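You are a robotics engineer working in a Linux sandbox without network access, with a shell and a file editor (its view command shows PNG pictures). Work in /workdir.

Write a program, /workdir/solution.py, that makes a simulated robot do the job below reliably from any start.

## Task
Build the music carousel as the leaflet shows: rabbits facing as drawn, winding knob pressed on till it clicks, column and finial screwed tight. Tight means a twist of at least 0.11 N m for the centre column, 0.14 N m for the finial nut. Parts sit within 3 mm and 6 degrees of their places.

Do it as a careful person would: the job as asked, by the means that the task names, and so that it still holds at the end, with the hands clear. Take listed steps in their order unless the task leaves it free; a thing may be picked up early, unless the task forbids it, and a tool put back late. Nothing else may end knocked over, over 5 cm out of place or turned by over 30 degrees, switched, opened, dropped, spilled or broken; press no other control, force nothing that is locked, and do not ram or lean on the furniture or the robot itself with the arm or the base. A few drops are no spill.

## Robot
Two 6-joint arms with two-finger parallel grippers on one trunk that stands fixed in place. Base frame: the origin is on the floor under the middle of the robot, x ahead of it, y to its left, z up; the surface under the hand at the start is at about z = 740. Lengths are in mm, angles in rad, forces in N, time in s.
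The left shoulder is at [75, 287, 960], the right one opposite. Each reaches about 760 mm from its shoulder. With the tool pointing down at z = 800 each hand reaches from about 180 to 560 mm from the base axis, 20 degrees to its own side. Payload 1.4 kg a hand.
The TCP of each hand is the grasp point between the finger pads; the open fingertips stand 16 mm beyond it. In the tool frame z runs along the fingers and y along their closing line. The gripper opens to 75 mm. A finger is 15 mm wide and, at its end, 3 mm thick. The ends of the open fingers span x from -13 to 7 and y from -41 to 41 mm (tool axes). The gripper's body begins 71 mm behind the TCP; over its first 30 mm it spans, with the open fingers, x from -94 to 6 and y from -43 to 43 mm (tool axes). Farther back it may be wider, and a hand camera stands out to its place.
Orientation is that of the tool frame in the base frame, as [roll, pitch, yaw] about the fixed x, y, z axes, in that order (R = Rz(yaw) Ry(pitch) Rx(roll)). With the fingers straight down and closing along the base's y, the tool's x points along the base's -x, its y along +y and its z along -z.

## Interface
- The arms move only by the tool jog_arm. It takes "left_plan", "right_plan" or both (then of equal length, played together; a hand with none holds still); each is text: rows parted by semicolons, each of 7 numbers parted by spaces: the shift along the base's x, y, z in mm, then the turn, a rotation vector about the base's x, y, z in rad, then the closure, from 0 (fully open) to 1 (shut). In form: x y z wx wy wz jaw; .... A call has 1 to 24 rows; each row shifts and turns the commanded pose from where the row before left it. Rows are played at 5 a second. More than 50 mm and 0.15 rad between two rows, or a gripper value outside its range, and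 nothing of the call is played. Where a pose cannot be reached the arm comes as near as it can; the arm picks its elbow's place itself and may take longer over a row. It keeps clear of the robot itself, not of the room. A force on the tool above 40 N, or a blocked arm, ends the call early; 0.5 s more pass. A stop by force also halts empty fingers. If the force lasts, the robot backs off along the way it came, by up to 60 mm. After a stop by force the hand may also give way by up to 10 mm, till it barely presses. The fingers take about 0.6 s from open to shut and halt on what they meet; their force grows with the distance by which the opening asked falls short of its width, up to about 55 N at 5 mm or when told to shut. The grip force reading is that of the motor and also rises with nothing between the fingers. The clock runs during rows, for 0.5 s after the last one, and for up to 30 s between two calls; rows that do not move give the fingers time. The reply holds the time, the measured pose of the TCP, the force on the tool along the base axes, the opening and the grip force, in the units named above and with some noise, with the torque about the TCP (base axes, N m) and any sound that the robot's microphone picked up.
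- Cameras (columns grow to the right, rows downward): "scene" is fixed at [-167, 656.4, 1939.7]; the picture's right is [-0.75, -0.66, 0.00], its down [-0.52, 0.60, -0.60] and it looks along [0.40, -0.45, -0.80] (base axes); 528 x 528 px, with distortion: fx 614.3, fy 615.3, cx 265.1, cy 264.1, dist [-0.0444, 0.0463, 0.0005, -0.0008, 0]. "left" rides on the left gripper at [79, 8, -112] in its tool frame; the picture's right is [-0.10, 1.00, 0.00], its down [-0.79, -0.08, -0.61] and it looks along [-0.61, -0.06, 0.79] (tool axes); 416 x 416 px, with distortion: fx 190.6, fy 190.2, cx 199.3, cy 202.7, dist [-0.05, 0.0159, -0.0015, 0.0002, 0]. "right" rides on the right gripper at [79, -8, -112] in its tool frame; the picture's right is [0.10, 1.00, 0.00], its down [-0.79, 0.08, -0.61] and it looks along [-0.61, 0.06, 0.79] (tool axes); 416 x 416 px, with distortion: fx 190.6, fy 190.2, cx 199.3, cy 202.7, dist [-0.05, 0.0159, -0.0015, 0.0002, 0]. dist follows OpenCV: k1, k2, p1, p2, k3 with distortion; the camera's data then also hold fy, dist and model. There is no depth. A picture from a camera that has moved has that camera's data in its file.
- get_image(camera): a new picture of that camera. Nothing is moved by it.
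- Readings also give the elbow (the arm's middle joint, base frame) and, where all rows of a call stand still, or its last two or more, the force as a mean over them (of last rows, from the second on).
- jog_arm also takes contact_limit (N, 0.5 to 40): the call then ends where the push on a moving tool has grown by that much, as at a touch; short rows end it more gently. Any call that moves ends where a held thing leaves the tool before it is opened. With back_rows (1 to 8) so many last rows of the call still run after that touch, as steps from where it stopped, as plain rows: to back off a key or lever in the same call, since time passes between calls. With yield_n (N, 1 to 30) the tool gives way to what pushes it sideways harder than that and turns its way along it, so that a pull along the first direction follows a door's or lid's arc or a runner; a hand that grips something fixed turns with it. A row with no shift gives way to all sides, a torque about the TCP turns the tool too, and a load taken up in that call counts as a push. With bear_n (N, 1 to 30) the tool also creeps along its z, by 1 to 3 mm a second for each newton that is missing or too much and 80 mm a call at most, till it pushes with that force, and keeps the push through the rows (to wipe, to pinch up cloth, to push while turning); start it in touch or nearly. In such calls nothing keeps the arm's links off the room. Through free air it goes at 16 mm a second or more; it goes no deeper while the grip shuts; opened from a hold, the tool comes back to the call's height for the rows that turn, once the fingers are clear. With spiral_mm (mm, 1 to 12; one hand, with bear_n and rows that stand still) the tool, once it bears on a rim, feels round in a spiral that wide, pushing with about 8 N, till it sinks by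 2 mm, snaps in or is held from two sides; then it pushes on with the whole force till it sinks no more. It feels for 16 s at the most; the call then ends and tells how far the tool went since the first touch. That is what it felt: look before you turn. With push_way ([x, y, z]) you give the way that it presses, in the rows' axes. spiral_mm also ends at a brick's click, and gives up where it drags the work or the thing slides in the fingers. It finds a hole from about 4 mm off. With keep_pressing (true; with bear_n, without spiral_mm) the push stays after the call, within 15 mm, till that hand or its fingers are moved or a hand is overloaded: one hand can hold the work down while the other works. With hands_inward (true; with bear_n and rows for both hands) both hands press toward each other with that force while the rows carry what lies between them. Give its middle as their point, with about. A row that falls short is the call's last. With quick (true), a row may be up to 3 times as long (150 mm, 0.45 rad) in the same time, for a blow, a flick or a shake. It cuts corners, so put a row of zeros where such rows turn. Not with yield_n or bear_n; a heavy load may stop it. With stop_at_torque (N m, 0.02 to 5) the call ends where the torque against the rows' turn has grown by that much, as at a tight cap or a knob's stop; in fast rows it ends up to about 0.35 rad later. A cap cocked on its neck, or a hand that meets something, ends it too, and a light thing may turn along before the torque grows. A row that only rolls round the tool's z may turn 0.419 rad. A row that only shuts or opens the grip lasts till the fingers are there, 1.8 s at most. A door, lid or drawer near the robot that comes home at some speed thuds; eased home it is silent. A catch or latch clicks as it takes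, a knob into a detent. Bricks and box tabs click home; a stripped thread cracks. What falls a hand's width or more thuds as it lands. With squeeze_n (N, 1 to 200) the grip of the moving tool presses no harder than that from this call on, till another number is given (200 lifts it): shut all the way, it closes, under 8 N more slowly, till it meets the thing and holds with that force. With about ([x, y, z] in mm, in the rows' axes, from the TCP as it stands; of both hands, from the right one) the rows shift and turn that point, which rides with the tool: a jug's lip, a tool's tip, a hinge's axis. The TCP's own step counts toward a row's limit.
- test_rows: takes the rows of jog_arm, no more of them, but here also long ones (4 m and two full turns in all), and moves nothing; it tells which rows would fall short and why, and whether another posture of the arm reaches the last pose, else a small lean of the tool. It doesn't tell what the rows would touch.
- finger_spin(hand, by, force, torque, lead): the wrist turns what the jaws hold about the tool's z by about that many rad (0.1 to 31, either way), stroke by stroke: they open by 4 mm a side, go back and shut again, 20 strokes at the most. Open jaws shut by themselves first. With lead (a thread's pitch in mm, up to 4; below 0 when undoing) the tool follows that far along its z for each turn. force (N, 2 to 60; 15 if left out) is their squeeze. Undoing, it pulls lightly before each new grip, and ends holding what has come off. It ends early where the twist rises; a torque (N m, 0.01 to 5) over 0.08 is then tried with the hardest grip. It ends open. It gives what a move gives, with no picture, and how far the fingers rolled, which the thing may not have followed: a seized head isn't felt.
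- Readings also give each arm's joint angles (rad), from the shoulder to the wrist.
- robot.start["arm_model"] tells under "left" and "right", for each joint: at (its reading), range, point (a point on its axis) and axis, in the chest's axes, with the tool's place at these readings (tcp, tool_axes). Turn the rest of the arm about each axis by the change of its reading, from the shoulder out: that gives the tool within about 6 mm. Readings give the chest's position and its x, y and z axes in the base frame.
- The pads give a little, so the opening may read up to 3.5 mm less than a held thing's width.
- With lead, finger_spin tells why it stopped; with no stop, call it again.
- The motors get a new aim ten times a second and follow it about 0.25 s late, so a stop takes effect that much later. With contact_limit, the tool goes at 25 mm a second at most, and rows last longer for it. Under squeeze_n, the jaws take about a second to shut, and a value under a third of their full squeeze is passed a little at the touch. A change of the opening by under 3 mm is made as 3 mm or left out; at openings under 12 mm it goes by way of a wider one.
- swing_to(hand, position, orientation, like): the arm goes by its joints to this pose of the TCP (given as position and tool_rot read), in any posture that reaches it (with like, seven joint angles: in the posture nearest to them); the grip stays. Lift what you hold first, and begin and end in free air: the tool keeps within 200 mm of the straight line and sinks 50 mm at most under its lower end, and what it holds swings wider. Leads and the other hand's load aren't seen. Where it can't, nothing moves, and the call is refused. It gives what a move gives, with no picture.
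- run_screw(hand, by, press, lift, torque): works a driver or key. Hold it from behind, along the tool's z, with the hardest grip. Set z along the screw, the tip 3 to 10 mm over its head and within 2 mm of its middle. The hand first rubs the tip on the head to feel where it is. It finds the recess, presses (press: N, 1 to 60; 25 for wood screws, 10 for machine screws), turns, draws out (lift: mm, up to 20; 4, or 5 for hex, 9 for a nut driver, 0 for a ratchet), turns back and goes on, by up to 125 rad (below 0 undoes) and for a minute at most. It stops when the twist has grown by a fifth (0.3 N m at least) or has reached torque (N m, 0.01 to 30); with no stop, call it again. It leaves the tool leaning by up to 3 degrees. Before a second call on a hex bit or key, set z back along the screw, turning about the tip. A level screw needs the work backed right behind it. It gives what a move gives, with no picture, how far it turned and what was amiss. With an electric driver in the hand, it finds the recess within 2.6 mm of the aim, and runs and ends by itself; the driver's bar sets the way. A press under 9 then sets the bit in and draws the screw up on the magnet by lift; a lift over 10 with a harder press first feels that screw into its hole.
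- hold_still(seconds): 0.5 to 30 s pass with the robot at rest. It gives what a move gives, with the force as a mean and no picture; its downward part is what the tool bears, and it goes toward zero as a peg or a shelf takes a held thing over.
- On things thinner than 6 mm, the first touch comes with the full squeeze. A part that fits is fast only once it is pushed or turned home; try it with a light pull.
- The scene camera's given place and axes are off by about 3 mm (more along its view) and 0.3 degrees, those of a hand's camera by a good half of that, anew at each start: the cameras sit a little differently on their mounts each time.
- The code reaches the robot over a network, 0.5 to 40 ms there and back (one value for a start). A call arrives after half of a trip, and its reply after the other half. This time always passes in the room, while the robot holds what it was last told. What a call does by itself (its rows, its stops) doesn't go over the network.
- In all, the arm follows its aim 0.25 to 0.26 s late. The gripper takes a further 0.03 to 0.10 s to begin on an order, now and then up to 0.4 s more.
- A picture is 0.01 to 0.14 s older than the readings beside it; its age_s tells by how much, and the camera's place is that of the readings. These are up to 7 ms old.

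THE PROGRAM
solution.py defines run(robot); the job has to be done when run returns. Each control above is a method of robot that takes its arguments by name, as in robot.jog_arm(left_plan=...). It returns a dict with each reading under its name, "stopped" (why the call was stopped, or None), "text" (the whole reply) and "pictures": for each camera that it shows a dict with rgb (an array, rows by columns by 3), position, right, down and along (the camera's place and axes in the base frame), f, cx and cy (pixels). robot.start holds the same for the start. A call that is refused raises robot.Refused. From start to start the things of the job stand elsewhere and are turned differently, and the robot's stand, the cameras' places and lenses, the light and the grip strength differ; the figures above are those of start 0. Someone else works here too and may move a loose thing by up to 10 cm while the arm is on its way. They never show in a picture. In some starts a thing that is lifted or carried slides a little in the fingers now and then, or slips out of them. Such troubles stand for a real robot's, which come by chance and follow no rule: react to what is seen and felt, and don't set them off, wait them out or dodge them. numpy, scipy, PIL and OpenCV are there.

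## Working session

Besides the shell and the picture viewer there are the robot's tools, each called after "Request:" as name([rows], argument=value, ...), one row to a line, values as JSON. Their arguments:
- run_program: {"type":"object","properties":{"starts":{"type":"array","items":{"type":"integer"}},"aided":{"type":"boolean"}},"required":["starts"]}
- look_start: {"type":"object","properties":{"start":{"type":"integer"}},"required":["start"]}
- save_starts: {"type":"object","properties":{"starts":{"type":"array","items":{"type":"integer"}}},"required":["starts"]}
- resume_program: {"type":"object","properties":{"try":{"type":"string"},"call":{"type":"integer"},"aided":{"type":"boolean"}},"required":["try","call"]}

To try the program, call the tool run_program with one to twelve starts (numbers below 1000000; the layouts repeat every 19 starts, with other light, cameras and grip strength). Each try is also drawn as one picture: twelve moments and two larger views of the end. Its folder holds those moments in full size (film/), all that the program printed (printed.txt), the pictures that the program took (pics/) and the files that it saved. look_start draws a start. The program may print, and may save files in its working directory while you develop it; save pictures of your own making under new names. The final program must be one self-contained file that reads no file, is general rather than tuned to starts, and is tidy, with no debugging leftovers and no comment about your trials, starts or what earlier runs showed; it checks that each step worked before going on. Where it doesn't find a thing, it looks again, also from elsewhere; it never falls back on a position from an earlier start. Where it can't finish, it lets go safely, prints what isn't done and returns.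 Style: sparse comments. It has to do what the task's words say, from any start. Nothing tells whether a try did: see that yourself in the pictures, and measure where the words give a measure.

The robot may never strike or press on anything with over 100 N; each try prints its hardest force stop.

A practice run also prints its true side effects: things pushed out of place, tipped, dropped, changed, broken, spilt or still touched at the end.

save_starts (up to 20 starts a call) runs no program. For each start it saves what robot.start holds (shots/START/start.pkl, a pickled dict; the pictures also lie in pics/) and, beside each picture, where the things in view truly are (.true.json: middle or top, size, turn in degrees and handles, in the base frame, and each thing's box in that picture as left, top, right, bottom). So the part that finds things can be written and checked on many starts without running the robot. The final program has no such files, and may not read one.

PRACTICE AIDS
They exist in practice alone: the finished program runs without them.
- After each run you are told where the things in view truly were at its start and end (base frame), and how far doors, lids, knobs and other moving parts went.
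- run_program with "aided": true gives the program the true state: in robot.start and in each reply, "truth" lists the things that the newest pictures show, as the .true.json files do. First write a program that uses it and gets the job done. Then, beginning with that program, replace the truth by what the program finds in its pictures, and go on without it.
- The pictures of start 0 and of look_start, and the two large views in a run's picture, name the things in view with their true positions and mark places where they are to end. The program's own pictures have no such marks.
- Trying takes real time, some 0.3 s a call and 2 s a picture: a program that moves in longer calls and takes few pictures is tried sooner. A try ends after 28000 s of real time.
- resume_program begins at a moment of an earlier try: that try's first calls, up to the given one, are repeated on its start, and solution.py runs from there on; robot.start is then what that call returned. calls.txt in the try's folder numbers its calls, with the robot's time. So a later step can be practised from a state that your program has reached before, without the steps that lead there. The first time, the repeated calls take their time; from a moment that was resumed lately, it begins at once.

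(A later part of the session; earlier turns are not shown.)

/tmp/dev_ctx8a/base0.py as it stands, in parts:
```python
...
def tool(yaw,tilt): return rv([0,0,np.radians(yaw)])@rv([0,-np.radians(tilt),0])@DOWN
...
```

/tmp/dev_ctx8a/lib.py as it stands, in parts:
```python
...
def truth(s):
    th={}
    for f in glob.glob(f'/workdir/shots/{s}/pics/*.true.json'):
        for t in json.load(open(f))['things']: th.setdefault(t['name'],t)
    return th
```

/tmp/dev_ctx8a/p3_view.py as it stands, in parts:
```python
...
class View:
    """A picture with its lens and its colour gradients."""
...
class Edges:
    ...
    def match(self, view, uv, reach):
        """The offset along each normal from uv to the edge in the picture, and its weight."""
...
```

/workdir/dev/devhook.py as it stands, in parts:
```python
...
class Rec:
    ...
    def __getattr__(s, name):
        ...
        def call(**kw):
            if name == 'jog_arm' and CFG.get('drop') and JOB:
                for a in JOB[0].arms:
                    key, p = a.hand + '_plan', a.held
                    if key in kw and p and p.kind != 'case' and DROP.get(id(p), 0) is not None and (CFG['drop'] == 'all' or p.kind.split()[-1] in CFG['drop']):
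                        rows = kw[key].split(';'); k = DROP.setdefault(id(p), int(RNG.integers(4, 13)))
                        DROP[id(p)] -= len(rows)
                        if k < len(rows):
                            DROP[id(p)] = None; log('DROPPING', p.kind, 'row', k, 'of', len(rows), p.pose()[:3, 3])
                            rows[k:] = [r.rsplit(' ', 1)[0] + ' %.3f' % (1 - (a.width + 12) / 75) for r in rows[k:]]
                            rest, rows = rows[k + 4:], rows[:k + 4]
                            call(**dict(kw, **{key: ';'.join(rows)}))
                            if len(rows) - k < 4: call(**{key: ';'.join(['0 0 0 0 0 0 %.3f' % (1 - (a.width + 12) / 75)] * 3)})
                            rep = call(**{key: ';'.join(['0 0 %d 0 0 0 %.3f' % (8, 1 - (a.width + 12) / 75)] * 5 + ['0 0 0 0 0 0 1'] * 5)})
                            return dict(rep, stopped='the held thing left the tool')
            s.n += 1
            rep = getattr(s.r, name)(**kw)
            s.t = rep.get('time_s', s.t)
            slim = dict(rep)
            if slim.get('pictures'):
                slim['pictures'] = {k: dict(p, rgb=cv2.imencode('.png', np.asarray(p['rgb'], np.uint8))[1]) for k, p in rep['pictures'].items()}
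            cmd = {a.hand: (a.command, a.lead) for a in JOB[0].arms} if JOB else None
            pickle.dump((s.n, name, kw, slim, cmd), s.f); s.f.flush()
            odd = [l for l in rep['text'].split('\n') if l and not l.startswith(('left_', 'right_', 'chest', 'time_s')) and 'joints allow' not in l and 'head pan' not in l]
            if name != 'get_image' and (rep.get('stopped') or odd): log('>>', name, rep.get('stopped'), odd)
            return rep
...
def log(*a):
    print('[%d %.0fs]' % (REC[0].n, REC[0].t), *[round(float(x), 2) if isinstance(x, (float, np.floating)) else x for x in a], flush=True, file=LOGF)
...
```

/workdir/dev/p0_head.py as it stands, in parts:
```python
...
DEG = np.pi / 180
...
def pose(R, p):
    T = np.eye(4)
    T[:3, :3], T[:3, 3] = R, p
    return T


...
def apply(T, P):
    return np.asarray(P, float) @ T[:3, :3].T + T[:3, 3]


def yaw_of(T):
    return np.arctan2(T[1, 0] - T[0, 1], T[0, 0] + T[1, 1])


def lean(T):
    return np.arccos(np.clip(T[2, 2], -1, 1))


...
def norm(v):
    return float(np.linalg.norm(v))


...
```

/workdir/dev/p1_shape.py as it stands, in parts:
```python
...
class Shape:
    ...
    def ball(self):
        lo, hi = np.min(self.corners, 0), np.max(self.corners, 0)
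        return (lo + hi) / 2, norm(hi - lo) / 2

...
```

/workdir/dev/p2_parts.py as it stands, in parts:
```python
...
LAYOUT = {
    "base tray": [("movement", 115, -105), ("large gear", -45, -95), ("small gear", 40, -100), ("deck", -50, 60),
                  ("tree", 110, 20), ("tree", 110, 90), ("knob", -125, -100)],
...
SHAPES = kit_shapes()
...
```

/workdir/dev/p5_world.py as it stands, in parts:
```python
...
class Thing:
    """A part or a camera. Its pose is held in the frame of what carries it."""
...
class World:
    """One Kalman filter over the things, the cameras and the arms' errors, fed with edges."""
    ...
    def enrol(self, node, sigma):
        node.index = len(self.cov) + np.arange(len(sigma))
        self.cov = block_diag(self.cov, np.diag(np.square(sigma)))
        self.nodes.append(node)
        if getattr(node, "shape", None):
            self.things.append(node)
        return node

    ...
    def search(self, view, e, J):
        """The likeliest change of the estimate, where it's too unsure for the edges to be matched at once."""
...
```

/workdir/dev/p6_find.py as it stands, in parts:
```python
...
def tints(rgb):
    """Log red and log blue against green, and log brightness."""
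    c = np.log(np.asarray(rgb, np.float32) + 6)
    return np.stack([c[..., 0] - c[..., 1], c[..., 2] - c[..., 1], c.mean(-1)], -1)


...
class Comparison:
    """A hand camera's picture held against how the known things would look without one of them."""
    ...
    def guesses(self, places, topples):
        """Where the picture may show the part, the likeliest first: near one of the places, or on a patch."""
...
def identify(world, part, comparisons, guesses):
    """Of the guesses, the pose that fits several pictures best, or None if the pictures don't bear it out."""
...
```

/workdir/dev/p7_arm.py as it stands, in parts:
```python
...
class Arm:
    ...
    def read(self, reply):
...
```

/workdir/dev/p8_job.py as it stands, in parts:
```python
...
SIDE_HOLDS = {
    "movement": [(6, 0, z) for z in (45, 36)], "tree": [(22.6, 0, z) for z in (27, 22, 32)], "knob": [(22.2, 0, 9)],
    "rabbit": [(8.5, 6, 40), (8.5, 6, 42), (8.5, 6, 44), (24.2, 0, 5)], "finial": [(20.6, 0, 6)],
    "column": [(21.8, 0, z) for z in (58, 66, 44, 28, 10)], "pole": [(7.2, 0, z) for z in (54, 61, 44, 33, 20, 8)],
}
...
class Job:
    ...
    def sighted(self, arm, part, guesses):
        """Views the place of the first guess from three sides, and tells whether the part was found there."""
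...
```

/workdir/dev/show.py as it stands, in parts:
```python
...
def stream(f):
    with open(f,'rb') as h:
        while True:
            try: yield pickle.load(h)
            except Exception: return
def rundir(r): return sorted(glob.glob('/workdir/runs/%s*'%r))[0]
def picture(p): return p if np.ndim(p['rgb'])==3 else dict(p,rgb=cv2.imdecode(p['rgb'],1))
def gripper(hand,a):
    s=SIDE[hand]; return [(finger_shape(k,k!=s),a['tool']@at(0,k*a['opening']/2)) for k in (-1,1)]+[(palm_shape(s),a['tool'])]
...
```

View /workdir/v/a.png

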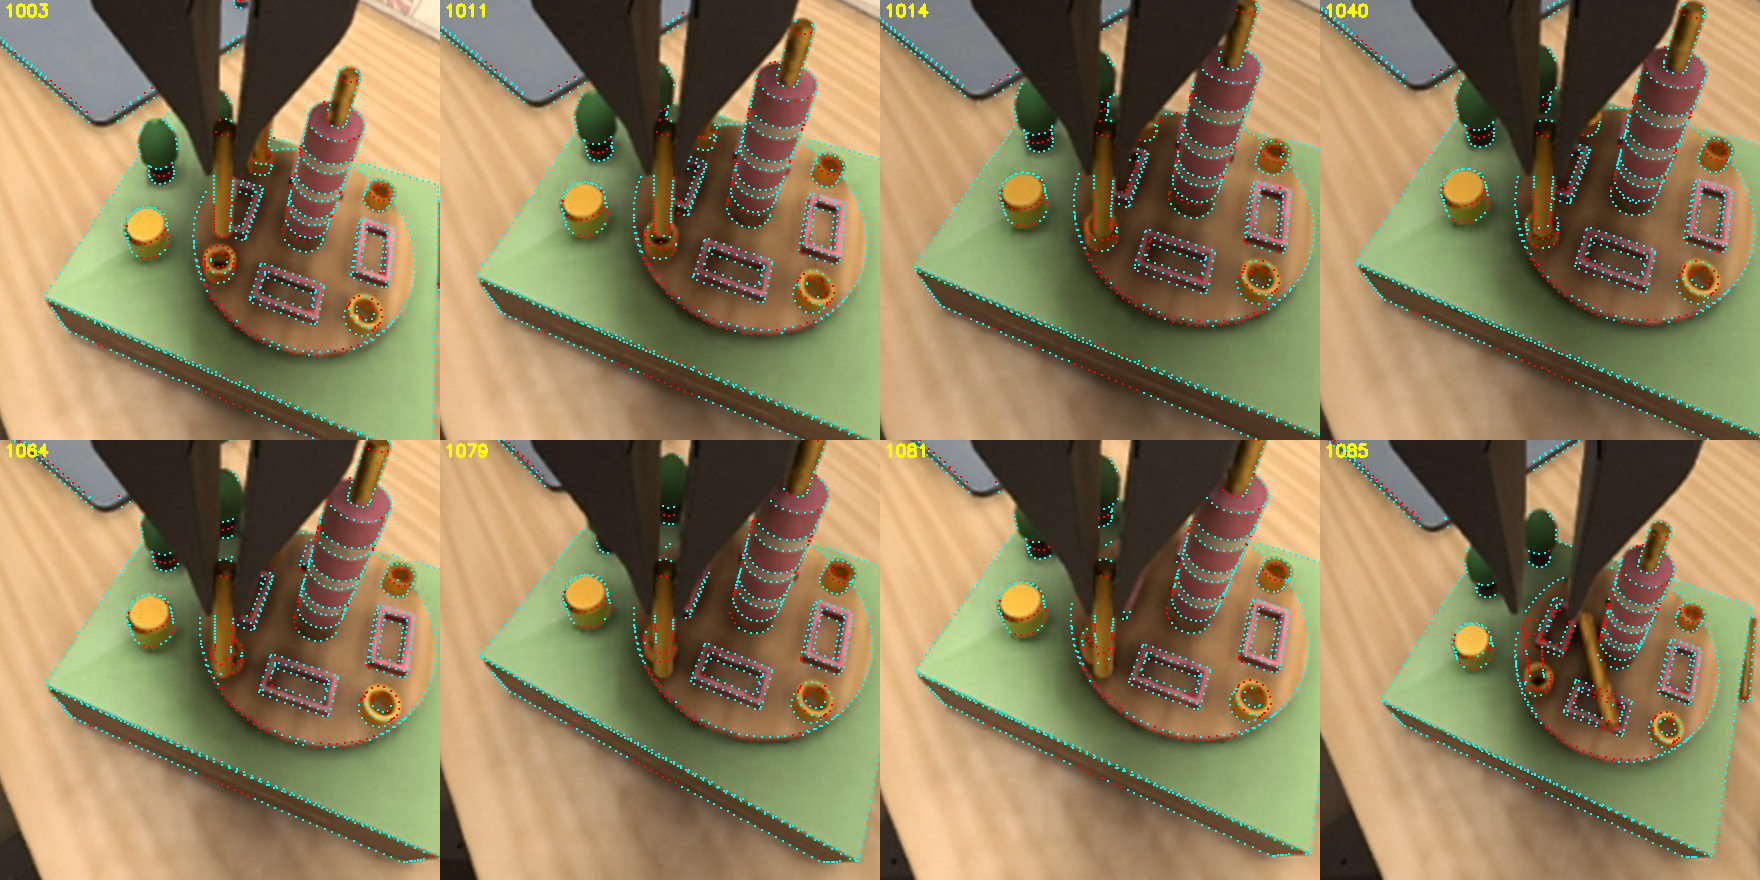

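```bash
cd /workdir && cat > dev/pi.py <<'E'
# pi.py kind RUN... : insertion histories
import sys,glob,re
kind=sys.argv[1]
for d in [d for r in sys.argv[2:] for d in sorted(glob.glob('/workdir/runs/%s*'%r))]:
    out=[];cur=None
    for l in open(d+'/log.txt'):
        m=re.search(r'\] way (\w+( gear)?) ',l)
        if m:
            cur=[] if m[1]==kind else None
            if cur is not None:
                t=re.findall(r'\[([^\]]+)\]',l)[-1].split(); cur.append('t%d'%round(float(t[0]))); out.append(cur)
        if cur is None: continue
        m=re.search(r'\] (entered|jiggled|down) \[([^\]]+)\]',l)
        if m:
            z=float(m[2].split()[2]); cur.append({'entered':'e','jiggled':'j','down':'='}[m[1]]+'%.0f'%z)
        if 'TROUBLE' in l: cur.append('!'+l.split()[-1]); cur=None
        elif 'SLID' in l: cur.append('S')
    print(d.split('/')[-1],' | '.join(''.join(c) for c in out))
E
python dev/pi.py pole 028 029 030
```

```text
028_start2 t7!out | t7e2=-4 | t7!out | t7e6=7e6j6=7e6j6=7e6j7=7e6j6=7e-3=-3!seat | t7!out | t0e6=-1 | t62e13j12=12e10j7=0 | t8e1=-2
029_start30 
029_start33 t7e-1=0 | t7e2=-0 | t8e2=-1 | t0e1=-1
029_start35 t7e2=-0 | t7e-0=-1 | t7e-1=-1 | t14e1=-1
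029_start36 t8!out | t7e0=-1 | t7e-1=-0 | t7e2=-0 | t0e14j15=17e16j16=17e14j15=15e-4=-9e4=8e5=7e4=6e4j5=7!in | t1e0=1
029_start37 t8e2=0 | t7e0=0 | t7e1=-2!seat
029_start38 t7e2=0 | t7e2=1 | t7e1=-4!seat
029_start41 
029_start42 t8e1=-0 | t7e-1=-0 | t8e2=1 | t0e14j15=17e15j15=16e14j14=15e13j14=14e7j7=7e-0=1!seat
029_start43 t8e-0=-0 | t7e-2=-1 | t7e8j8=10e1=-1 | t8e1=1
029_start45 t6!out | t0e5=-2 | t54e3=1 | t7e9j9=11e8j8=10e8j8=10e0=-2!seat | t0e3=-0 | t57e4=0 | t7e-1=6e5=5e6j6=6e8j10=11e5=5e4j4=5e2=3 | t7e3=-0 | t7e1=0 | t-1e1=0
029_start46 t7e1=-0 | t7e2=-0 | t7e-0=-0 | t14e-0=-0
029_start53 t1e1=-1!seat | t-7!was | t21!was | t14!fingers | t56e4=1 | t7e2=0 | t7e2=-0 | t8e1=-1 | t1e1=1
030_start57 t7!out | t7!out | t7e2=-1 | t6!out | t7e7j7=9e7j7=9e6=8e6=7e5=6e-1=-1!seat | t65e8=0 | t7e6=7e6j6=8e6j6=7e-1=-4!seat | t-1e2=2 | t60e7=0 | t7e1=-2 | t1!out | t-58Se14j14=14e14j15S=17e17j18=17e16j17=17e16j17=16e14j15=15e5=3e14j15S=16!in | t59e4=0 | t0e3=-2
030_start60 
030_start63 t6!out | t7e2=-1 | t7!out | t7e1=-1 | t7!out | t7e1=-1 | t0!out | t-53e11j11=11e11j11=12e11j12=12e12j12=13e11j6S=4 | t0e-0=-0
030_start65 
```

```bash
cd /workdir && cp -r dev /tmp/dev_ctx9a && sed -n 70,190p dev/p5_world.py; sed -n 1,93p dev/p0_head.py; cat dev/p1_shape.py | sed -n 1,127p
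```

```text
    def shift(self, d):
        for node in self.nodes:
            if d[node.index].any():
                node.shift(d[node.index])

    def linearise(self, view, camera, things, wanted):
        """The edges to expect, and how their pixels move with the estimated numbers."""
        eye, items = camera.pose(), [(t.shape, t.pose()) for t in things]
        e = Edges(view, eye, items, [things.index(t) for t in wanted])
        size = len(self.cov)
        J, own = np.zeros((len(e.uv), 2, size)), camera.twists(size)
        for k in np.unique(e.item):
            m = e.item == k
            P = apply(items[k][1], e.point[m])
            g = np.stack([view.project(apply(inv(eye), P + 0.01 * d)) - e.uv[m] for d in np.eye(3)], -1) / 0.01
            J[m] = np.concatenate([g, np.cross(P[:, None], g)], -1) @ (things[k].twists(size) - own)
        return e, J

    def search(self, view, e, J):
        """The likeliest change of the estimate, where it's too unsure for the edges to be matched at once."""
        values, vectors = np.linalg.eigh(self.cov)
        root = vectors * np.sqrt(np.maximum(values, 0))
        share = e.trust / np.sqrt(20 + np.bincount(e.item, e.trust)[e.item])
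        chosen = self.random.choice(len(share), min(260, len(share)), False, share / share.sum())
        few, A = e.subset(chosen), (J[chosen] @ root).reshape(-1, len(root))
        _, sizes, ways = np.linalg.svd(A / np.sqrt(len(chosen)), full_matrices=False)
        count = min(8, (sizes > 0.8).sum())
        if count == 0 or sizes[0] < 1.5:
            return np.zeros(len(root))
        sizes, ways = sizes[:count], ways[:count]
        A = A @ ways.T
        Z = self.random.normal(size=(int(min(6000, 100 * np.prod(1 + sizes[:3] / 2))), count)) * 1.3
        Z[0] = 0
        for pixels in (3.0, 2.0, 1.3, 0.8, 0.5, 0):
            merit = np.concatenate([few.score(view, few.uv + (z @ A.T).reshape(len(z), -1, 2)).sum(1)
                                    for z in np.array_split(Z, len(Z) // 300 + 1)]) - 0.5 * (Z ** 2).sum(1)
            best = Z[np.argsort(-merit)[:16]]
            Z = np.vstack([best, np.repeat(best, 25, 0)
                           + self.random.normal(size=(25 * len(best), count)) * np.minimum(pixels / sizes, 0.7)])
        return root @ ways.T @ best[0]

    def observe(self, view, camera, wanted, screens=()):
        """Fits the estimate to a picture, and notes for each thing how much of it showed and matched."""
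        things = self.things + list(screens)
        for thing in wanted:
            thing.shown = thing.seen = 0.0
        e, J = self.linearise(view, camera, things, wanted)
        if e.trust.sum() < 5:
            return
        moved = self.search(view, e, J)
        self.shift(moved)
        belief = np.ones(len(things))
        for reach in (4.0, 3.0, 2.0):
            e, J = self.linearise(view, camera, things, wanted)
            offset, weight = e.match(view, e.uv, reach)
            J = np.einsum("ni,nik->nk", e.normal, J)
            active = np.nonzero(np.abs(J).sum(0) > 1e-6)[0]
            J, P = J[:, active], self.cov[:, active]
            counted = weight * belief[e.item] / (1 + np.bincount(e.item, weight)[e.item] / 60) / 0.5 ** 2
            miss = offset
            for _ in range(5):
                w = counted / (1 + (miss / (0.3 * reach)) ** 2)
                H = J.T @ (J * w[:, None])
                gain = P @ np.linalg.inv(np.eye(len(active)) + H @ P[active])
                total = gain @ (J.T @ (w * (offset + J @ moved[active])))
                miss = offset - J @ (total - moved)[active]
            self.shift(total - moved)
            moved = total
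            shown = np.bincount(e.item, e.trust, len(things))
            seen = np.bincount(e.item, weight * (np.abs(miss) < 1.1), len(things)) / (shown + 1e-6)
            belief = np.clip((seen - 0.12) / 0.2, 0, 1)
        self.cov = self.cov - gain @ H @ P.T
        self.cov = (self.cov + self.cov.T) / 2
        for thing, a, b in zip(things, shown, seen):
            if thing in wanted:
                thing.shown, thing.seen = a, b

    def family(self, body):
        return [thing for thing in self.things if thing.rides_on(body)]

    def matched(self, body):
        """How much edge of a thing and its load the last picture should have shown, and how much it did."""
        return np.array([(t.shown, t.shown * t.seen) for t in self.family(body)]).sum(0)

    def save(self):
        return self.cov.copy(), [{name: getattr(node, name) for name in node.ESTIMATES} for node in self.nodes]

    def restore(self, saved):
        self.cov = saved[0].copy()
        for node, values in zip(self.nodes, saved[1]):
            vars(node).update(values)

    def recheck(self, view, camera, screens, body, sigma, gain, least=0.35, pivot=None):
        """Tries whether a thing has moved by about sigma, and keeps that if gain times as much of it then fits."""
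        saved, (expected, before), was = self.save(), self.matched(body), body.local
        self.loosen(body, sigma, pivot)
        self.observe(view, camera, self.family(body), screens)
        shown, seen = self.matched(body)
        better = seen > max(gain * before + 2, least * max(shown, 0.8 * expected))
        log("  moved" if better else "  stays", body.kind, before, seen, shown, gap(body.local, was) * [1, 1, 1, 57, 57, 57])
        if not better:
            self.restore(saved)
        return better

    def clearance(self, P, skip=()):
        """How near the points come to the table, to the robot's body or to a thing."""
        least = min(P[:, 2].min() - TABLE, (P[:, ::2] - PLATFORM).max(1).min())
        for thing in self.things:
            if thing not in skip:
                Q = apply(inv(thing.pose()), P)
                middle, radius = thing.shape.ball
                Q = Q[np.linalg.norm(Q - middle, axis=1) < radius + min(least, 40)]
                if len(Q):
                    least = min(least, thing.shape.distance(Q).min())
        return least
"""Builds the music carousel of the leaflet, guided by models fitted to the pictures."""
from collections import namedtuple
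from copy import copy
from functools import cached_property, lru_cache
from itertools import product

import cv2
import numpy as np
from scipy.linalg import block_diag
from scipy.spatial import ConvexHull
from scipy.spatial.transform import Rotation

TABLE = 740.0
PLATFORM = (155.0, 905.0)  # the front and the top of the robot's own body
DEG = np.pi / 180


# ---------------------------------------------------------------- poses

def rot(v):
    return cv2.Rodrigues(np.array(v, float))[0]


def rotvec(R):
    return Rotation.from_matrix(R).as_rotvec()


def pose(R, p):
    T = np.eye(4)
    T[:3, :3], T[:3, 3] = R, p
    return T


def at(x=0.0, y=0.0, z=0.0, yaw=0.0):
    return pose(rot([0, 0, yaw]), [x, y, z])


def inv(T):
    return pose(T[:3, :3].T, -T[:3, :3].T @ T[:3, 3])


def apply(T, P):
    return np.asarray(P, float) @ T[:3, :3].T + T[:3, 3]


def yaw_of(T):
    return np.arctan2(T[1, 0] - T[0, 1], T[0, 0] + T[1, 1])


def lean(T):
    return np.arccos(np.clip(T[2, 2], -1, 1))


def lies(T):
    return lean(T) > 50 * DEG


def above(T, height):
    return at(z=height) @ T


def upright(T):
    return at(*T[:3, 3], yaw_of(T))


def flat(R):
    """R, tipped till the axis that is nearest to the vertical is vertical."""
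    k = np.abs(R[2]).argmax()
    return rot(np.cross(R[:, k], [0, 0, np.sign(R[2, k])])) @ R


def wrap(a, period=2 * np.pi):
    return (a + period / 2) % period - period / 2


def nudged(T, d):
    """T shifted by d[:3] and turned by d[3:] about its own origin, in the outer axes."""
    return pose(rot(d[3:]) @ T[:3, :3], T[:3, 3] + d[:3])


def gap(A, B):
    """The nudge that takes B to A."""
    return np.r_[A[:3, 3] - B[:3, 3], rotvec(A[:3, :3] @ B[:3, :3].T)]


def norm(v):
    return float(np.linalg.norm(v))


def unit(v):
    return v / np.maximum(np.linalg.norm(v, axis=-1, keepdims=True), 1e-9)


# ---------------------------------------------------------------- shapes

class Shape:
    """A rigid thing made of turned profiles and convex blocks."""

    def __init__(self):
        self.cones, self.hulls, self.circles, self.lines = [], [], [], []
        self.corners = []

    def turned(self, colour, profile, x=0.0, y=0.0, creases=None):
        """Profile points (r, z) run up the outside and inward over the top."""
        for a, b in zip(profile, profile[1:]):
            self.cones.append((x, y, *a, *b, *colour))
        for i, (r, z) in enumerate(profile):
            if r > 0 and (creases is None or i in creases):
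                self.circles.append((x, y, r, z))
            self.corners += [(x + r * np.cos(a), y + r * np.sin(a), z) for a in np.arange(12) * np.pi / 6]
        return self

    def tube(self, colour, outer, inner, z0, z1, x=0.0, y=0.0):
        self.turned(colour, [(outer, z0), (outer, z1), (inner, z1)], x, y)
        if inner:
            self.turned(np.multiply(colour, 0.35), [(inner, z1), (inner, z0), (0, z0 + 0.01)], x, y, creases=())
        return self

    def block(self, colour, points, edges=True):
        P = np.array(points, float)
        planes = ConvexHull(P).equations
        planes = planes[np.sort(np.unique(planes.round(3) + 0.0, axis=0, return_index=True)[1])]
        self.hulls.append((planes, colour))
        on = (np.abs(P @ planes[:, :3].T + planes[:, 3]) < 0.02).astype(int)
        if edges:
            self.lines += [(P[i], P[j]) for i, j in zip(*np.nonzero(np.triu(on @ on.T >= 2, 1)))]
        self.corners += list(P)
        return self

    def box(self, colour, a, b, z0, z1, T=np.eye(4), edges=True):
        corners = [(x, y, z) for x in (-a / 2, a / 2) for y in (-b / 2, b / 2) for z in (z0, z1)]
        return self.block(colour, apply(T, corners), edges)

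    def frame(self, colour, a, b, wall, z0, z1, T=np.eye(4)):
        """Four walls round an opening of a by b."""
        for s in (-1, 1):
            self.box(colour, a + 2 * wall, wall, z0, z1, T @ at(0, s * (b + wall) / 2), False)
            self.box(colour, wall, b, z0, z1, T @ at(s * (a + wall) / 2), False)
        for w in (0, wall):
            ring = [(sx * (a / 2 + w), sy * (b / 2 + w)) for sx, sy in ((-1, -1), (1, -1), (1, 1), (-1, 1))]
            for p, q in zip(ring, ring[1:] + ring[:1]):
                for line in ([(*p, z0), (*q, z0)], [(*p, z1), (*q, z1)], [(*p, z0), (*p, z1)]):
                    self.lines.append(tuple(apply(T, line)))
        return self

    @cached_property
    def ball(self):
        lo, hi = np.min(self.corners, 0), np.max(self.corners, 0)
        return (lo + hi) / 2, norm(hi - lo) / 2

    @cached_property
    def outline(self):
        return np.vstack([self.edges(np.array([0, 0, 500.0]), 5)[0], self.corners])

    def distance(self, P):
        """About how far each point lies outside the shape."""
        d = np.full(len(P), np.inf)
        for x, y, r0, z0, r1, z1, *_ in self.cones:
            if z1 > z0 + 0.05:
                side = np.hypot(P[:, 0] - x, P[:, 1] - y) - np.interp(P[:, 2], (z0, z1), (r0, r1))
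                end = np.maximum(z0 - P[:, 2], P[:, 2] - z1)
                d = np.minimum(d, np.where((side > 0) & (end > 0), np.hypot(side, end), np.maximum(side, end)))
        for planes, _ in self.hulls:
            d = np.minimum(d, (P @ planes[:, :3].T + planes[:, 3]).max(1))
        return d

    def edges(self, eye, step):
        """Points and tangents along the creases and along the outline as seen from eye."""
        lines = list(self.lines)
        for x, y, r0, z0, r1, z1, *_ in self.cones:
            if abs(z1 - z0) > 0.5:
                c = (r0 + (r1 - r0) * (eye[2] - z0) / (z1 - z0)) / (np.hypot(eye[0] - x, eye[1] - y) + 1e-9)
                for s in (-1, 1) if abs(c) < 1 else ():
                    a = np.arctan2(eye[1] - y, eye[0] - x) + s * np.arccos(c)
                    u, o = np.array([np.cos(a), np.sin(a), 0]), np.array([x, y, 0])
                    lines.append((o + r0 * u + [0, 0, z0], o + r1 * u + [0, 0, z1]))
        P, T = [], []
        for p, q in lines:
            n = int(norm(q - p) / step + 0.613)
            P.append(p + (q - p) * ((np.arange(n) + 0.5) / max(n, 1))[:, None])
            T.append(np.tile(unit(q - p), (n, 1)))
        for x, y, r, z in self.circles:
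            n = int(2 * np.pi * r / step) + 3
            a = np.arange(n) * 2 * np.pi / n
            P.append(np.c_[x + r * np.cos(a), y + r * np.sin(a), np.full(n, z)])
            T.append(np.c_[-np.sin(a), np.cos(a), np.zeros(n)])
        return np.vstack(P), np.vstack(T)

    def cast(self, eye, D):
        """Distance, normal and colour where the rays from eye along D first meet the shape."""
        far, N, C = np.full(len(D), np.inf), np.zeros((len(D), 3)), np.zeros((len(D), 3))
        for x, y, r0, z0, r1, z1, *colour in self.cones:
            ox, oy = eye[0] - x, eye[1] - y
            if abs(z1 - z0) < 0.05:
                t = (z0 - eye[2]) / (D[:, 2] + 1e-12)
                r = np.hypot(ox + t * D[:, 0], oy + t * D[:, 1])
                ok = (r >= min(r0, r1)) & (r <= max(r0, r1))
            else:
                k = (r1 - r0) / (z1 - z0)
                re = r0 + k * (eye[2] - z0)
                a = D[:, 0] ** 2 + D[:, 1] ** 2 - (k * D[:, 2]) ** 2 + 1e-12
                b = ox * D[:, 0] + oy * D[:, 1] - re * k * D[:, 2]
                disc = b * b - a * (ox * ox + oy * oy - re * re)
                t = (-b - np.sign(z1 - z0) * np.sqrt(np.abs(disc))) / a
                z = eye[2] + t * D[:, 2]
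                ok = (disc > 0) & (z >= min(z0, z1)) & (z <= max(z0, z1))
            i = np.nonzero(ok & (t > 0) & (t < far))[0]
            if len(i):
                radial = unit(np.c_[ox + t[i] * D[i, 0], oy + t[i] * D[i, 1]])
                far[i], N[i], C[i] = t[i], unit(np.c_[radial * (z1 - z0), np.full(len(i), r0 - r1)]), colour
        for planes, colour in self.hulls:
            toward = D @ planes[:, :3].T + 1e-12
            t = -(planes[:, :3] @ eye + planes[:, 3]) / toward
            enter = np.where(toward < 0, t, -np.inf)
            t_in = enter.max(1)
            i = np.nonzero((t_in < np.where(toward > 0, t, np.inf).min(1)) & (t_in > 0) & (t_in < far))[0]
            far[i], N[i], C[i] = t_in[i], planes[enter[i].argmax(1), :3], colour
        return far, N, C
```

```bash
cd /workdir && cat dev/idt.py dev/lib.py; sed -n 1,60p dev/p3_view.py
```

```text
# idt.py RUN ... : identify() on the recorded views of earlier searches, against the truth
__name__='x'
exec(open('/workdir/dev/show.py').read())
import re,types
from multiprocessing import Pool
V=os.environ.get('V'); OUT=[]
def log(*a): OUT.append(' '.join(str(round(float(x),1)) if isinstance(x,(float,np.floating)) else str(x) for x in a))
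def case(a):
    d,kind,ns=a; OUT.clear()
    calls={c[0]:c for c in stream(d+'/calls.pkl') if c[0] in ns}; obs={}
    for o in stream(d+'/obs.pkl'):
        if o[0] in ns: obs.setdefault(o[0],[]).append(o)
    first=obs[ns[0]][0][4]['things']; k=[i for i,t in enumerate(first) if t[0]==kind and t[1][2,3]<100]
    last=obs[ns[-1]][-1][4]['things']
    if not k: return ''
    k=k[0]; cs=[]; t0=time.time()
    for n in ns:
        _,hand,_,cam,st,_=obs[n][0]; w=World()
        for kd,T,_,_ in st['things']: w.enrol(Thing(kd,None,T),np.zeros(6))
        g=gripper(hand,st['arms'][hand]); arm=types.SimpleNamespace(world=w,camera=Thing('camera',None,cam),gripper=[Thing('finger',None,T,s) for s,T in g]); part=w.things[k]
        cs.append(Comparison(View(picture(calls[n][3]['pictures'][hand])),arm,part))
    old=obs[ns[-1]][0][4]['things'][k][1]; mid=part.shape.ball[0]; spot=apply(old,mid)
    G=[T for c in cs for T in c.guesses([at(400,0,0,-1.5)],kind in SIDE_HOLDS) if norm(apply(T,mid)-spot)<45]
    T=identify(w,part,cs,G); tr=[t for n in ns for t in calls[n][3].get('truth') or [] if kind in t['name'] and norm(np.array(t['centre'])-spot)<60]
    tr=min(tr,key=lambda t:norm(np.array(t['centre'])-spot),default=None)
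    return '%s %s %d old %s %.0f | new %s | true %s %.0fs'%(d[-11:],kind,ns[0],spot.round(),lean(old)/DEG,T is not None and '%s %.0f yaw %.0f'%(apply(T,mid).round(),lean(T)/DEG,yaw_of(T)/DEG),tr and (tr['centre'],tr['tilt'],tr['yaw']),time.time()-t0)+('\n'+'\n'.join(OUT) if V else '')
J=[]
for r in sys.argv[1:]:
    d=rundir(r); L=[l for l in open(d+'/log.txt') if ' guesses [(' in l or ' sighted ' in l]; seen=set()
    for a,b,c in zip(L,L[1:],L[2:]):
        if 'guesses' in a and 'sighted' in b and 'sighted' in c:
            key=(re.findall(r'sighted (.*?) \[',b)[0],tuple(np.round(np.array(re.findall(r'\[([^\]]*)\]',b)[1].split(),float)/25)))
            if key not in seen: J.append((d,key[0],[int(re.match(r'\[(\d+)',x)[1]) for x in (a,b,c)]))
            seen.add(key)
import __main__; __main__.case=case; case.__module__='__main__'
with Pool(4) as p:
    for r in p.imap(case,J): print(r)
import pickle,sys,json,time,glob,os
for f in sorted(glob.glob('/workdir/dev/p[0-9]_*.py')): exec(compile(open(f).read(),f,'exec'))
np.set_printoptions(precision=2, suppress=True, linewidth=200)
exec(open('/workdir/dev/lib0.py').read().split('linewidth=200)')[1])
def truth(s):
    th={}
    for f in glob.glob(f'/workdir/shots/{s}/pics/*.true.json'):
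        for t in json.load(open(f))['things']: th.setdefault(t['name'],t)
    return th
# ---------------------------------------------------------------- pictures

OPPONENT = np.array([[1 / 3, 1 / 3, 1 / 3], [1.5, -1.5, 0], [0.7, 0.7, -1.4]])
UNKNOWN = -2


def sample(image, uv):
    flat = np.asarray(uv, np.float32).reshape(-1, 2)
    padded = np.resize(flat, (len(flat) // 1024 + 1, 1024, 2))
    got = cv2.remap(image, padded, None, cv2.INTER_LINEAR, borderMode=cv2.BORDER_REPLICATE)
    return got.reshape(-1, 3)[:len(flat)].reshape(*np.shape(uv)[:-1], 3)


class View:
    """A picture with its lens and its colour gradients."""

    def __init__(self, picture, smooth=0.7):
        self.rgb = np.asarray(picture["rgb"], np.float32)
        self.size = np.array(self.rgb.shape[1::-1])
        self.f = np.array([picture["f"], picture.get("fy", picture["f"])])
        self.c = np.array([picture["cx"], picture["cy"]])
        self.dist = np.array(picture.get("dist", np.zeros(5)), float)
        u, _, vt = np.linalg.svd(np.array([picture[k] for k in ("right", "down", "along")], float).T)
        self.given = pose(u @ vt, picture["position"])
        self.mean = cv2.GaussianBlur(self.rgb, (0, 0), 2.5) + 14
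        self.fine, self.wide = self.gradients(smooth), self.gradients(1.6)

    def gradients(self, sigma):
        soft = cv2.GaussianBlur(self.rgb, (0, 0), sigma)
        return [cv2.Scharr(soft, cv2.CV_32F, dx, 1 - dx, scale=1 / 32) for dx in (1, 0)]

    def project(self, P):
        """Pixels of points in the camera's frame."""
        x, y = np.moveaxis(np.clip(P[..., :2] / np.maximum(P[..., 2:], 1e-3), -1.8, 1.8), -1, 0)
        k1, k2, p1, p2, k3 = self.dist
        r2 = x * x + y * y
        s = 1 + r2 * (k1 + r2 * (k2 + r2 * k3))
        return self.c + self.f * np.stack([x * s + 2 * p1 * x * y + p2 * (r2 + 2 * x * x),
                                           y * s + 2 * p2 * x * y + p1 * (r2 + 2 * y * y)], -1)

    def rays(self, uv):
        P = np.c_[(uv - self.c) / self.f, np.ones(len(uv))]
        for _ in range(6):
            P[:, :2] += (uv - self.project(P)) / self.f
        return unit(P)

    def inside(self, uv, margin=4):
        return np.all((uv > margin) & (uv < self.size - 1 - margin), -1)

    def across(self, gradients, uv, e):
        """How well the colour step at uv, across each edge of e, agrees with the expected one."""
        g = sample(gradients[0], uv) * e.normal[:, :1] + sample(gradients[1], uv) * e.normal[:, 1:]
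        return (g / sample(self.mean, e.uv if gradients is self.fine else uv)) @ OPPONENT.T


def trace(items, camera, D):
    """Distance, shaded colour and item index for rays D (camera's frame); items are (shape, pose) pairs."""
    eye, D = camera[:3, 3], D @ camera[:3, :3].T
    far = np.where(D[:, 2] < -0.02, (TABLE - eye[2]) / np.minimum(D[:, 2], -0.02), 1e5)
    colour, up = np.tile(np.array(PINE, float), (len(D), 1)), np.ones(len(D))
```

```bash
cd /workdir && sed -n 60,80p dev/p3_view.py; cat > dev/idt.py <<'E'
# idt.py RUN[:n,n] ... : sighted() replayed on the recorded views, against the truth.  V=1 verbose, K=kind filter
__name__='x'
exec(open('/workdir/dev/show.py').read())
import re,types
from multiprocessing import Pool
V=os.environ.get('V'); OUT=[]
def log(*a): OUT.append(' '.join(str(round(float(x),1)) if isinstance(x,(float,np.floating)) else str(x) for x in a))
def episodes(d):
    calls={c[0]:c for c in stream(d+'/calls.pkl') if c[1]=='get_image'}; obs={}
    for o in stream(d+'/obs.pkl'):
        if o[0] in calls and o[1] in calls[o[0]][3]['pictures']: obs.setdefault(o[0],o)
    pics=sorted(obs); E=[]
    for l in open(d+'/log.txt'):
        m=re.match(r'\[(\d+) \d+s\] sighted (\w+( gear)?) (.*)',l)
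        if m:
            i=pics.index(int(m[1])); ns=pics[i-3:i+1]
            E.append((d[-11:],m[2],re.sub(r'np.float64|array|\.\d+|[()]','',m[4]),[(calls[n],obs[n]) for n in ns]))
    return E
def compare(call,o,k):
    _,hand,_,cam,st,_=o; w=World()
    for kd,T,_,_ in st['things']: w.enrol(Thing(kd,None,T),np.zeros(6))
    g=gripper(hand,st['arms'][hand]); arm=types.SimpleNamespace(world=w,camera=Thing('camera',None,cam),gripper=[Thing('finger',None,T,s) for s,T in g])
    return Comparison(View(picture(call[3]['pictures'][hand])),arm,w.things[k]),w
def which(kind,rec):
    a,b=rec[0][1][4]['things'],rec[1][1][4]['things']; tool=rec[2][1][4]['arms'][rec[2][1][1]]['tool']
    return min([i for i,t in enumerate(b) if t[0]==kind],key=lambda i:(b[i][3]>0, a[i][1][2,3]>100, norm(b[i][1][:2,3]-tool[:2,3])))
def case(a):
    name,kind,old,rec=a; OUT.clear(); t0=time.time(); k=which(kind,rec)
    cs=[compare(*r,k) for r in rec[1:]]; w=cs[-1][1]; cs=[c for c,_ in cs]; part=w.things[k]
    first=part.pose(); mid=part.shape.ball[0]; spot=apply(first,mid); G=[first]
    G+=[T for c in cs for T in c.guesses([first],kind in SIDE_HOLDS) if norm(apply(T,mid)-spot)<45]
    T=identify(w,part,cs,G); tr=[t for c,_ in rec for t in c[3].get('truth') or [] if kind in t['name']]
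    tr=min(tr,key=lambda t:norm(np.array(t['centre'])-spot),default=None)
    ref=[(np.array(t['centre']),apply(U,SHAPES[kd].ball[0])) for t in rec[-1][0][3].get('truth') or [] for kd,U,s,_ in rec[-1][1][4]['things'] if kd!=kind and kd in t['name'] and s>0.4 and kd in('pole','tree','rabbit','small gear','finial','knob','canopy','column','deck')]
    ref=[b-a for a,b in ref if norm(b-a)<9]; bias=np.median(ref,0)*[1,1,0] if ref else 0
    return '%s %s %d old %s | new %s | true %s %.0fs'%(name,kind,rec[-1][0][0],' '.join(old.split()),T is not None and 'err %s lean %.0f yaw %.0f'%((apply(T,mid)-bias-(tr['centre'] if tr else 0)).round(1),lean(T)/DEG,yaw_of(T)/DEG),tr and (np.int64(tr['centre']).tolist(),tr['tilt'],tr['yaw']),time.time()-t0)+('\n'+'\n'.join(OUT) if V else '')
if not os.environ.get('LIB'):
    J=[]
    for r in sys.argv[1:]:
        r,_,ns=r.partition(':')
        J+=[e for e in episodes(rundir(r)) if (not ns or str(e[3][-1][0][0]) in ns.split(',')) and e[1] in os.environ.get('K',e[1])]
    import __main__; __main__.case=case; case.__module__='__main__'
    with Pool(2) as p:
        for r in p.imap(case,J): print(r,flush=True)
E
cat > dev/shd.py <<'E'
import os; os.environ['LIB']='1'
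exec(open('/workdir/dev/idt.py').read())
for r in ('030_start60','030_start65','030_start57','030_start63'):
    E=episodes(rundir(r))
    for e in E[:1]+E[12:13]:
        k=which(e[1],e[3]); D=[]
        for rec in e[3][1:]:
            c,w=compare(*rec,k); tb=tints(c.behind); d=c.tints-tb
            D.append(np.c_[d,tb][c.valid])
        D=np.vstack(D)
        for nm,m in (('tray',(D[:,4]>0.08)&(D[:,3]<-0.1)&(D[:,5]>4.6)),('wood',(D[:,3]>0.14)&(D[:,4]<-0.3)&(D[:,5]>4.9))):
            print(r,e[1],nm,*['%.1f:%s%d%%'%(b,np.median(D[m&(abs(D[:,2]-b)<0.1),:2],0),100*(m&(abs(D[:,2]-b)<0.1)).sum()/m.sum()) for b in (0.2,0,-0.2,-0.4,-0.6,-0.8) if (m&(abs(D[:,2]-b)<0.1)).sum()>50])
E
python dev/shd.py
```

```text
    colour, up = np.tile(np.array(PINE, float), (len(D), 1)), np.ones(len(D))
    who = np.full(len(D), -1)
    for k, (shape, T) in enumerate(items):
        middle, radius = shape.ball
        o = apply(T, middle) - eye
        i = np.nonzero(o @ o - np.maximum(D @ o, 0) ** 2 < radius ** 2)[0]
        if len(i):
            t, N, C = shape.cast(apply(inv(T), eye), D[i] @ T[:3, :3])
            near = t < far[i] + 0.01
            i = i[near]
            far[i], colour[i], up[i], who[i] = t[near], C[near], N[near] @ T[2, :3], k
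    return far, colour * (0.66 + 0.34 * up[:, None]), who


class Edges:
    """The edge points of the wanted items that a camera should see, with the colour step across each."""

    def __init__(self, view, camera, items, wanted, spacing=2.5):
        parts = []
        for k in wanted:
            shape, T = items[k]
030_start60 movement tray 0.2:[ 0.07 -0.08]57% 0.0:[ 0.08 -0.1 ]25% -0.2:[ 0.08 -0.1 ]8% -0.4:[ 0.1  -0.13]3% -0.6:[ 0.13 -0.17]3% -0.8:[ 0.12 -0.17]0%
030_start60 movement wood 0.2:[-0.03  0.05]6% 0.0:[-0.02  0.03]52% -0.2:[0.   0.02]27% -0.4:[0.01 0.01]5% -0.6:[0.01 0.01]2% -0.8:[ 0.02 -0.  ]2%
030_start65 movement tray 0.2:[ 0.09 -0.12]61% 0.0:[ 0.09 -0.12]27% -0.2:[ 0.11 -0.14]6% -0.4:[ 0.12 -0.16]2% -0.6:[ 0.13 -0.18]1% -0.8:[ 0.09 -0.2 ]0%
030_start65 movement wood 0.2:[-0.03  0.05]7% 0.0:[-0.01  0.03]56% -0.2:[0.01 0.  ]25% -0.4:[ 0.02 -0.01]3% -0.6:[ 0.05 -0.03]2% -0.8:[ 0.05 -0.03]2%
030_start57 movement tray 0.2:[ 0.02 -0.11]24% 0.0:[ 0.08 -0.12]32% -0.2:[ 0.09 -0.14]14% -0.4:[ 0.11 -0.17]10% -0.6:[ 0.14 -0.19]10% -0.8:[ 0.14 -0.19]4%
030_start57 movement wood 0.2:[-0.03  0.06]8% 0.0:[-0.01  0.03]58% -0.2:[-0.  0.]27% -0.4:[0.02 0.01]3% -0.6:[0.   0.03]1% -0.8:[0.01 0.03]0%
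030_start57 rabbit tray 0.2:[ 0.01 -0.01]14% 0.0:[ 0.02 -0.02]36% -0.2:[ 0.03 -0.03]29% -0.4:[ 0.05 -0.06]11% -0.6:[ 0.06 -0.08]5% -0.8:[ 0.07 -0.09]1%
030_start57 rabbit wood 0.2:[-0.11  0.15]23% 0.0:[-0.08  0.1 ]59% -0.2:[-0.01  0.01]12% -0.4:[-0.06  0.11]2% -0.6:[-0.06  0.11]1% -0.8:[-0.03  0.08]0%
030_start63 movement tray 0.2:[ 0.05 -0.11]29% 0.0:[ 0.08 -0.12]27% -0.2:[ 0.09 -0.14]15% -0.4:[ 0.11 -0.16]10% -0.6:[ 0.13 -0.18]9% -0.8:[ 0.14 -0.19]4%
030_start63 movement wood 0.2:[-0.03  0.05]9% 0.0:[-0.01  0.02]58% -0.2:[0. 0.]27% -0.4:[0.01 0.02]3% -0.6:[-0.01  0.04]0% -0.8:[-0.01  0.04]0%
030_start63 column tray 0.2:[ 0.07 -0.1 ]50% 0.0:[ 0.05 -0.06]30% -0.2:[ 0.09 -0.1 ]8% -0.4:[ 0.1  -0.11]5% -0.6:[ 0.12 -0.15]2% -0.8:[ 0.14 -0.17]1%
030_start63 column wood 0.2:[-0.02  0.04]29% 0.0:[-0.03  0.04]24% -0.2:[-0.03  0.03]32% -0.4:[-0.01  0.03]11% -0.6:[ 0.02 -0.01]2% -0.8:[ 0.03 -0.01]0%
```

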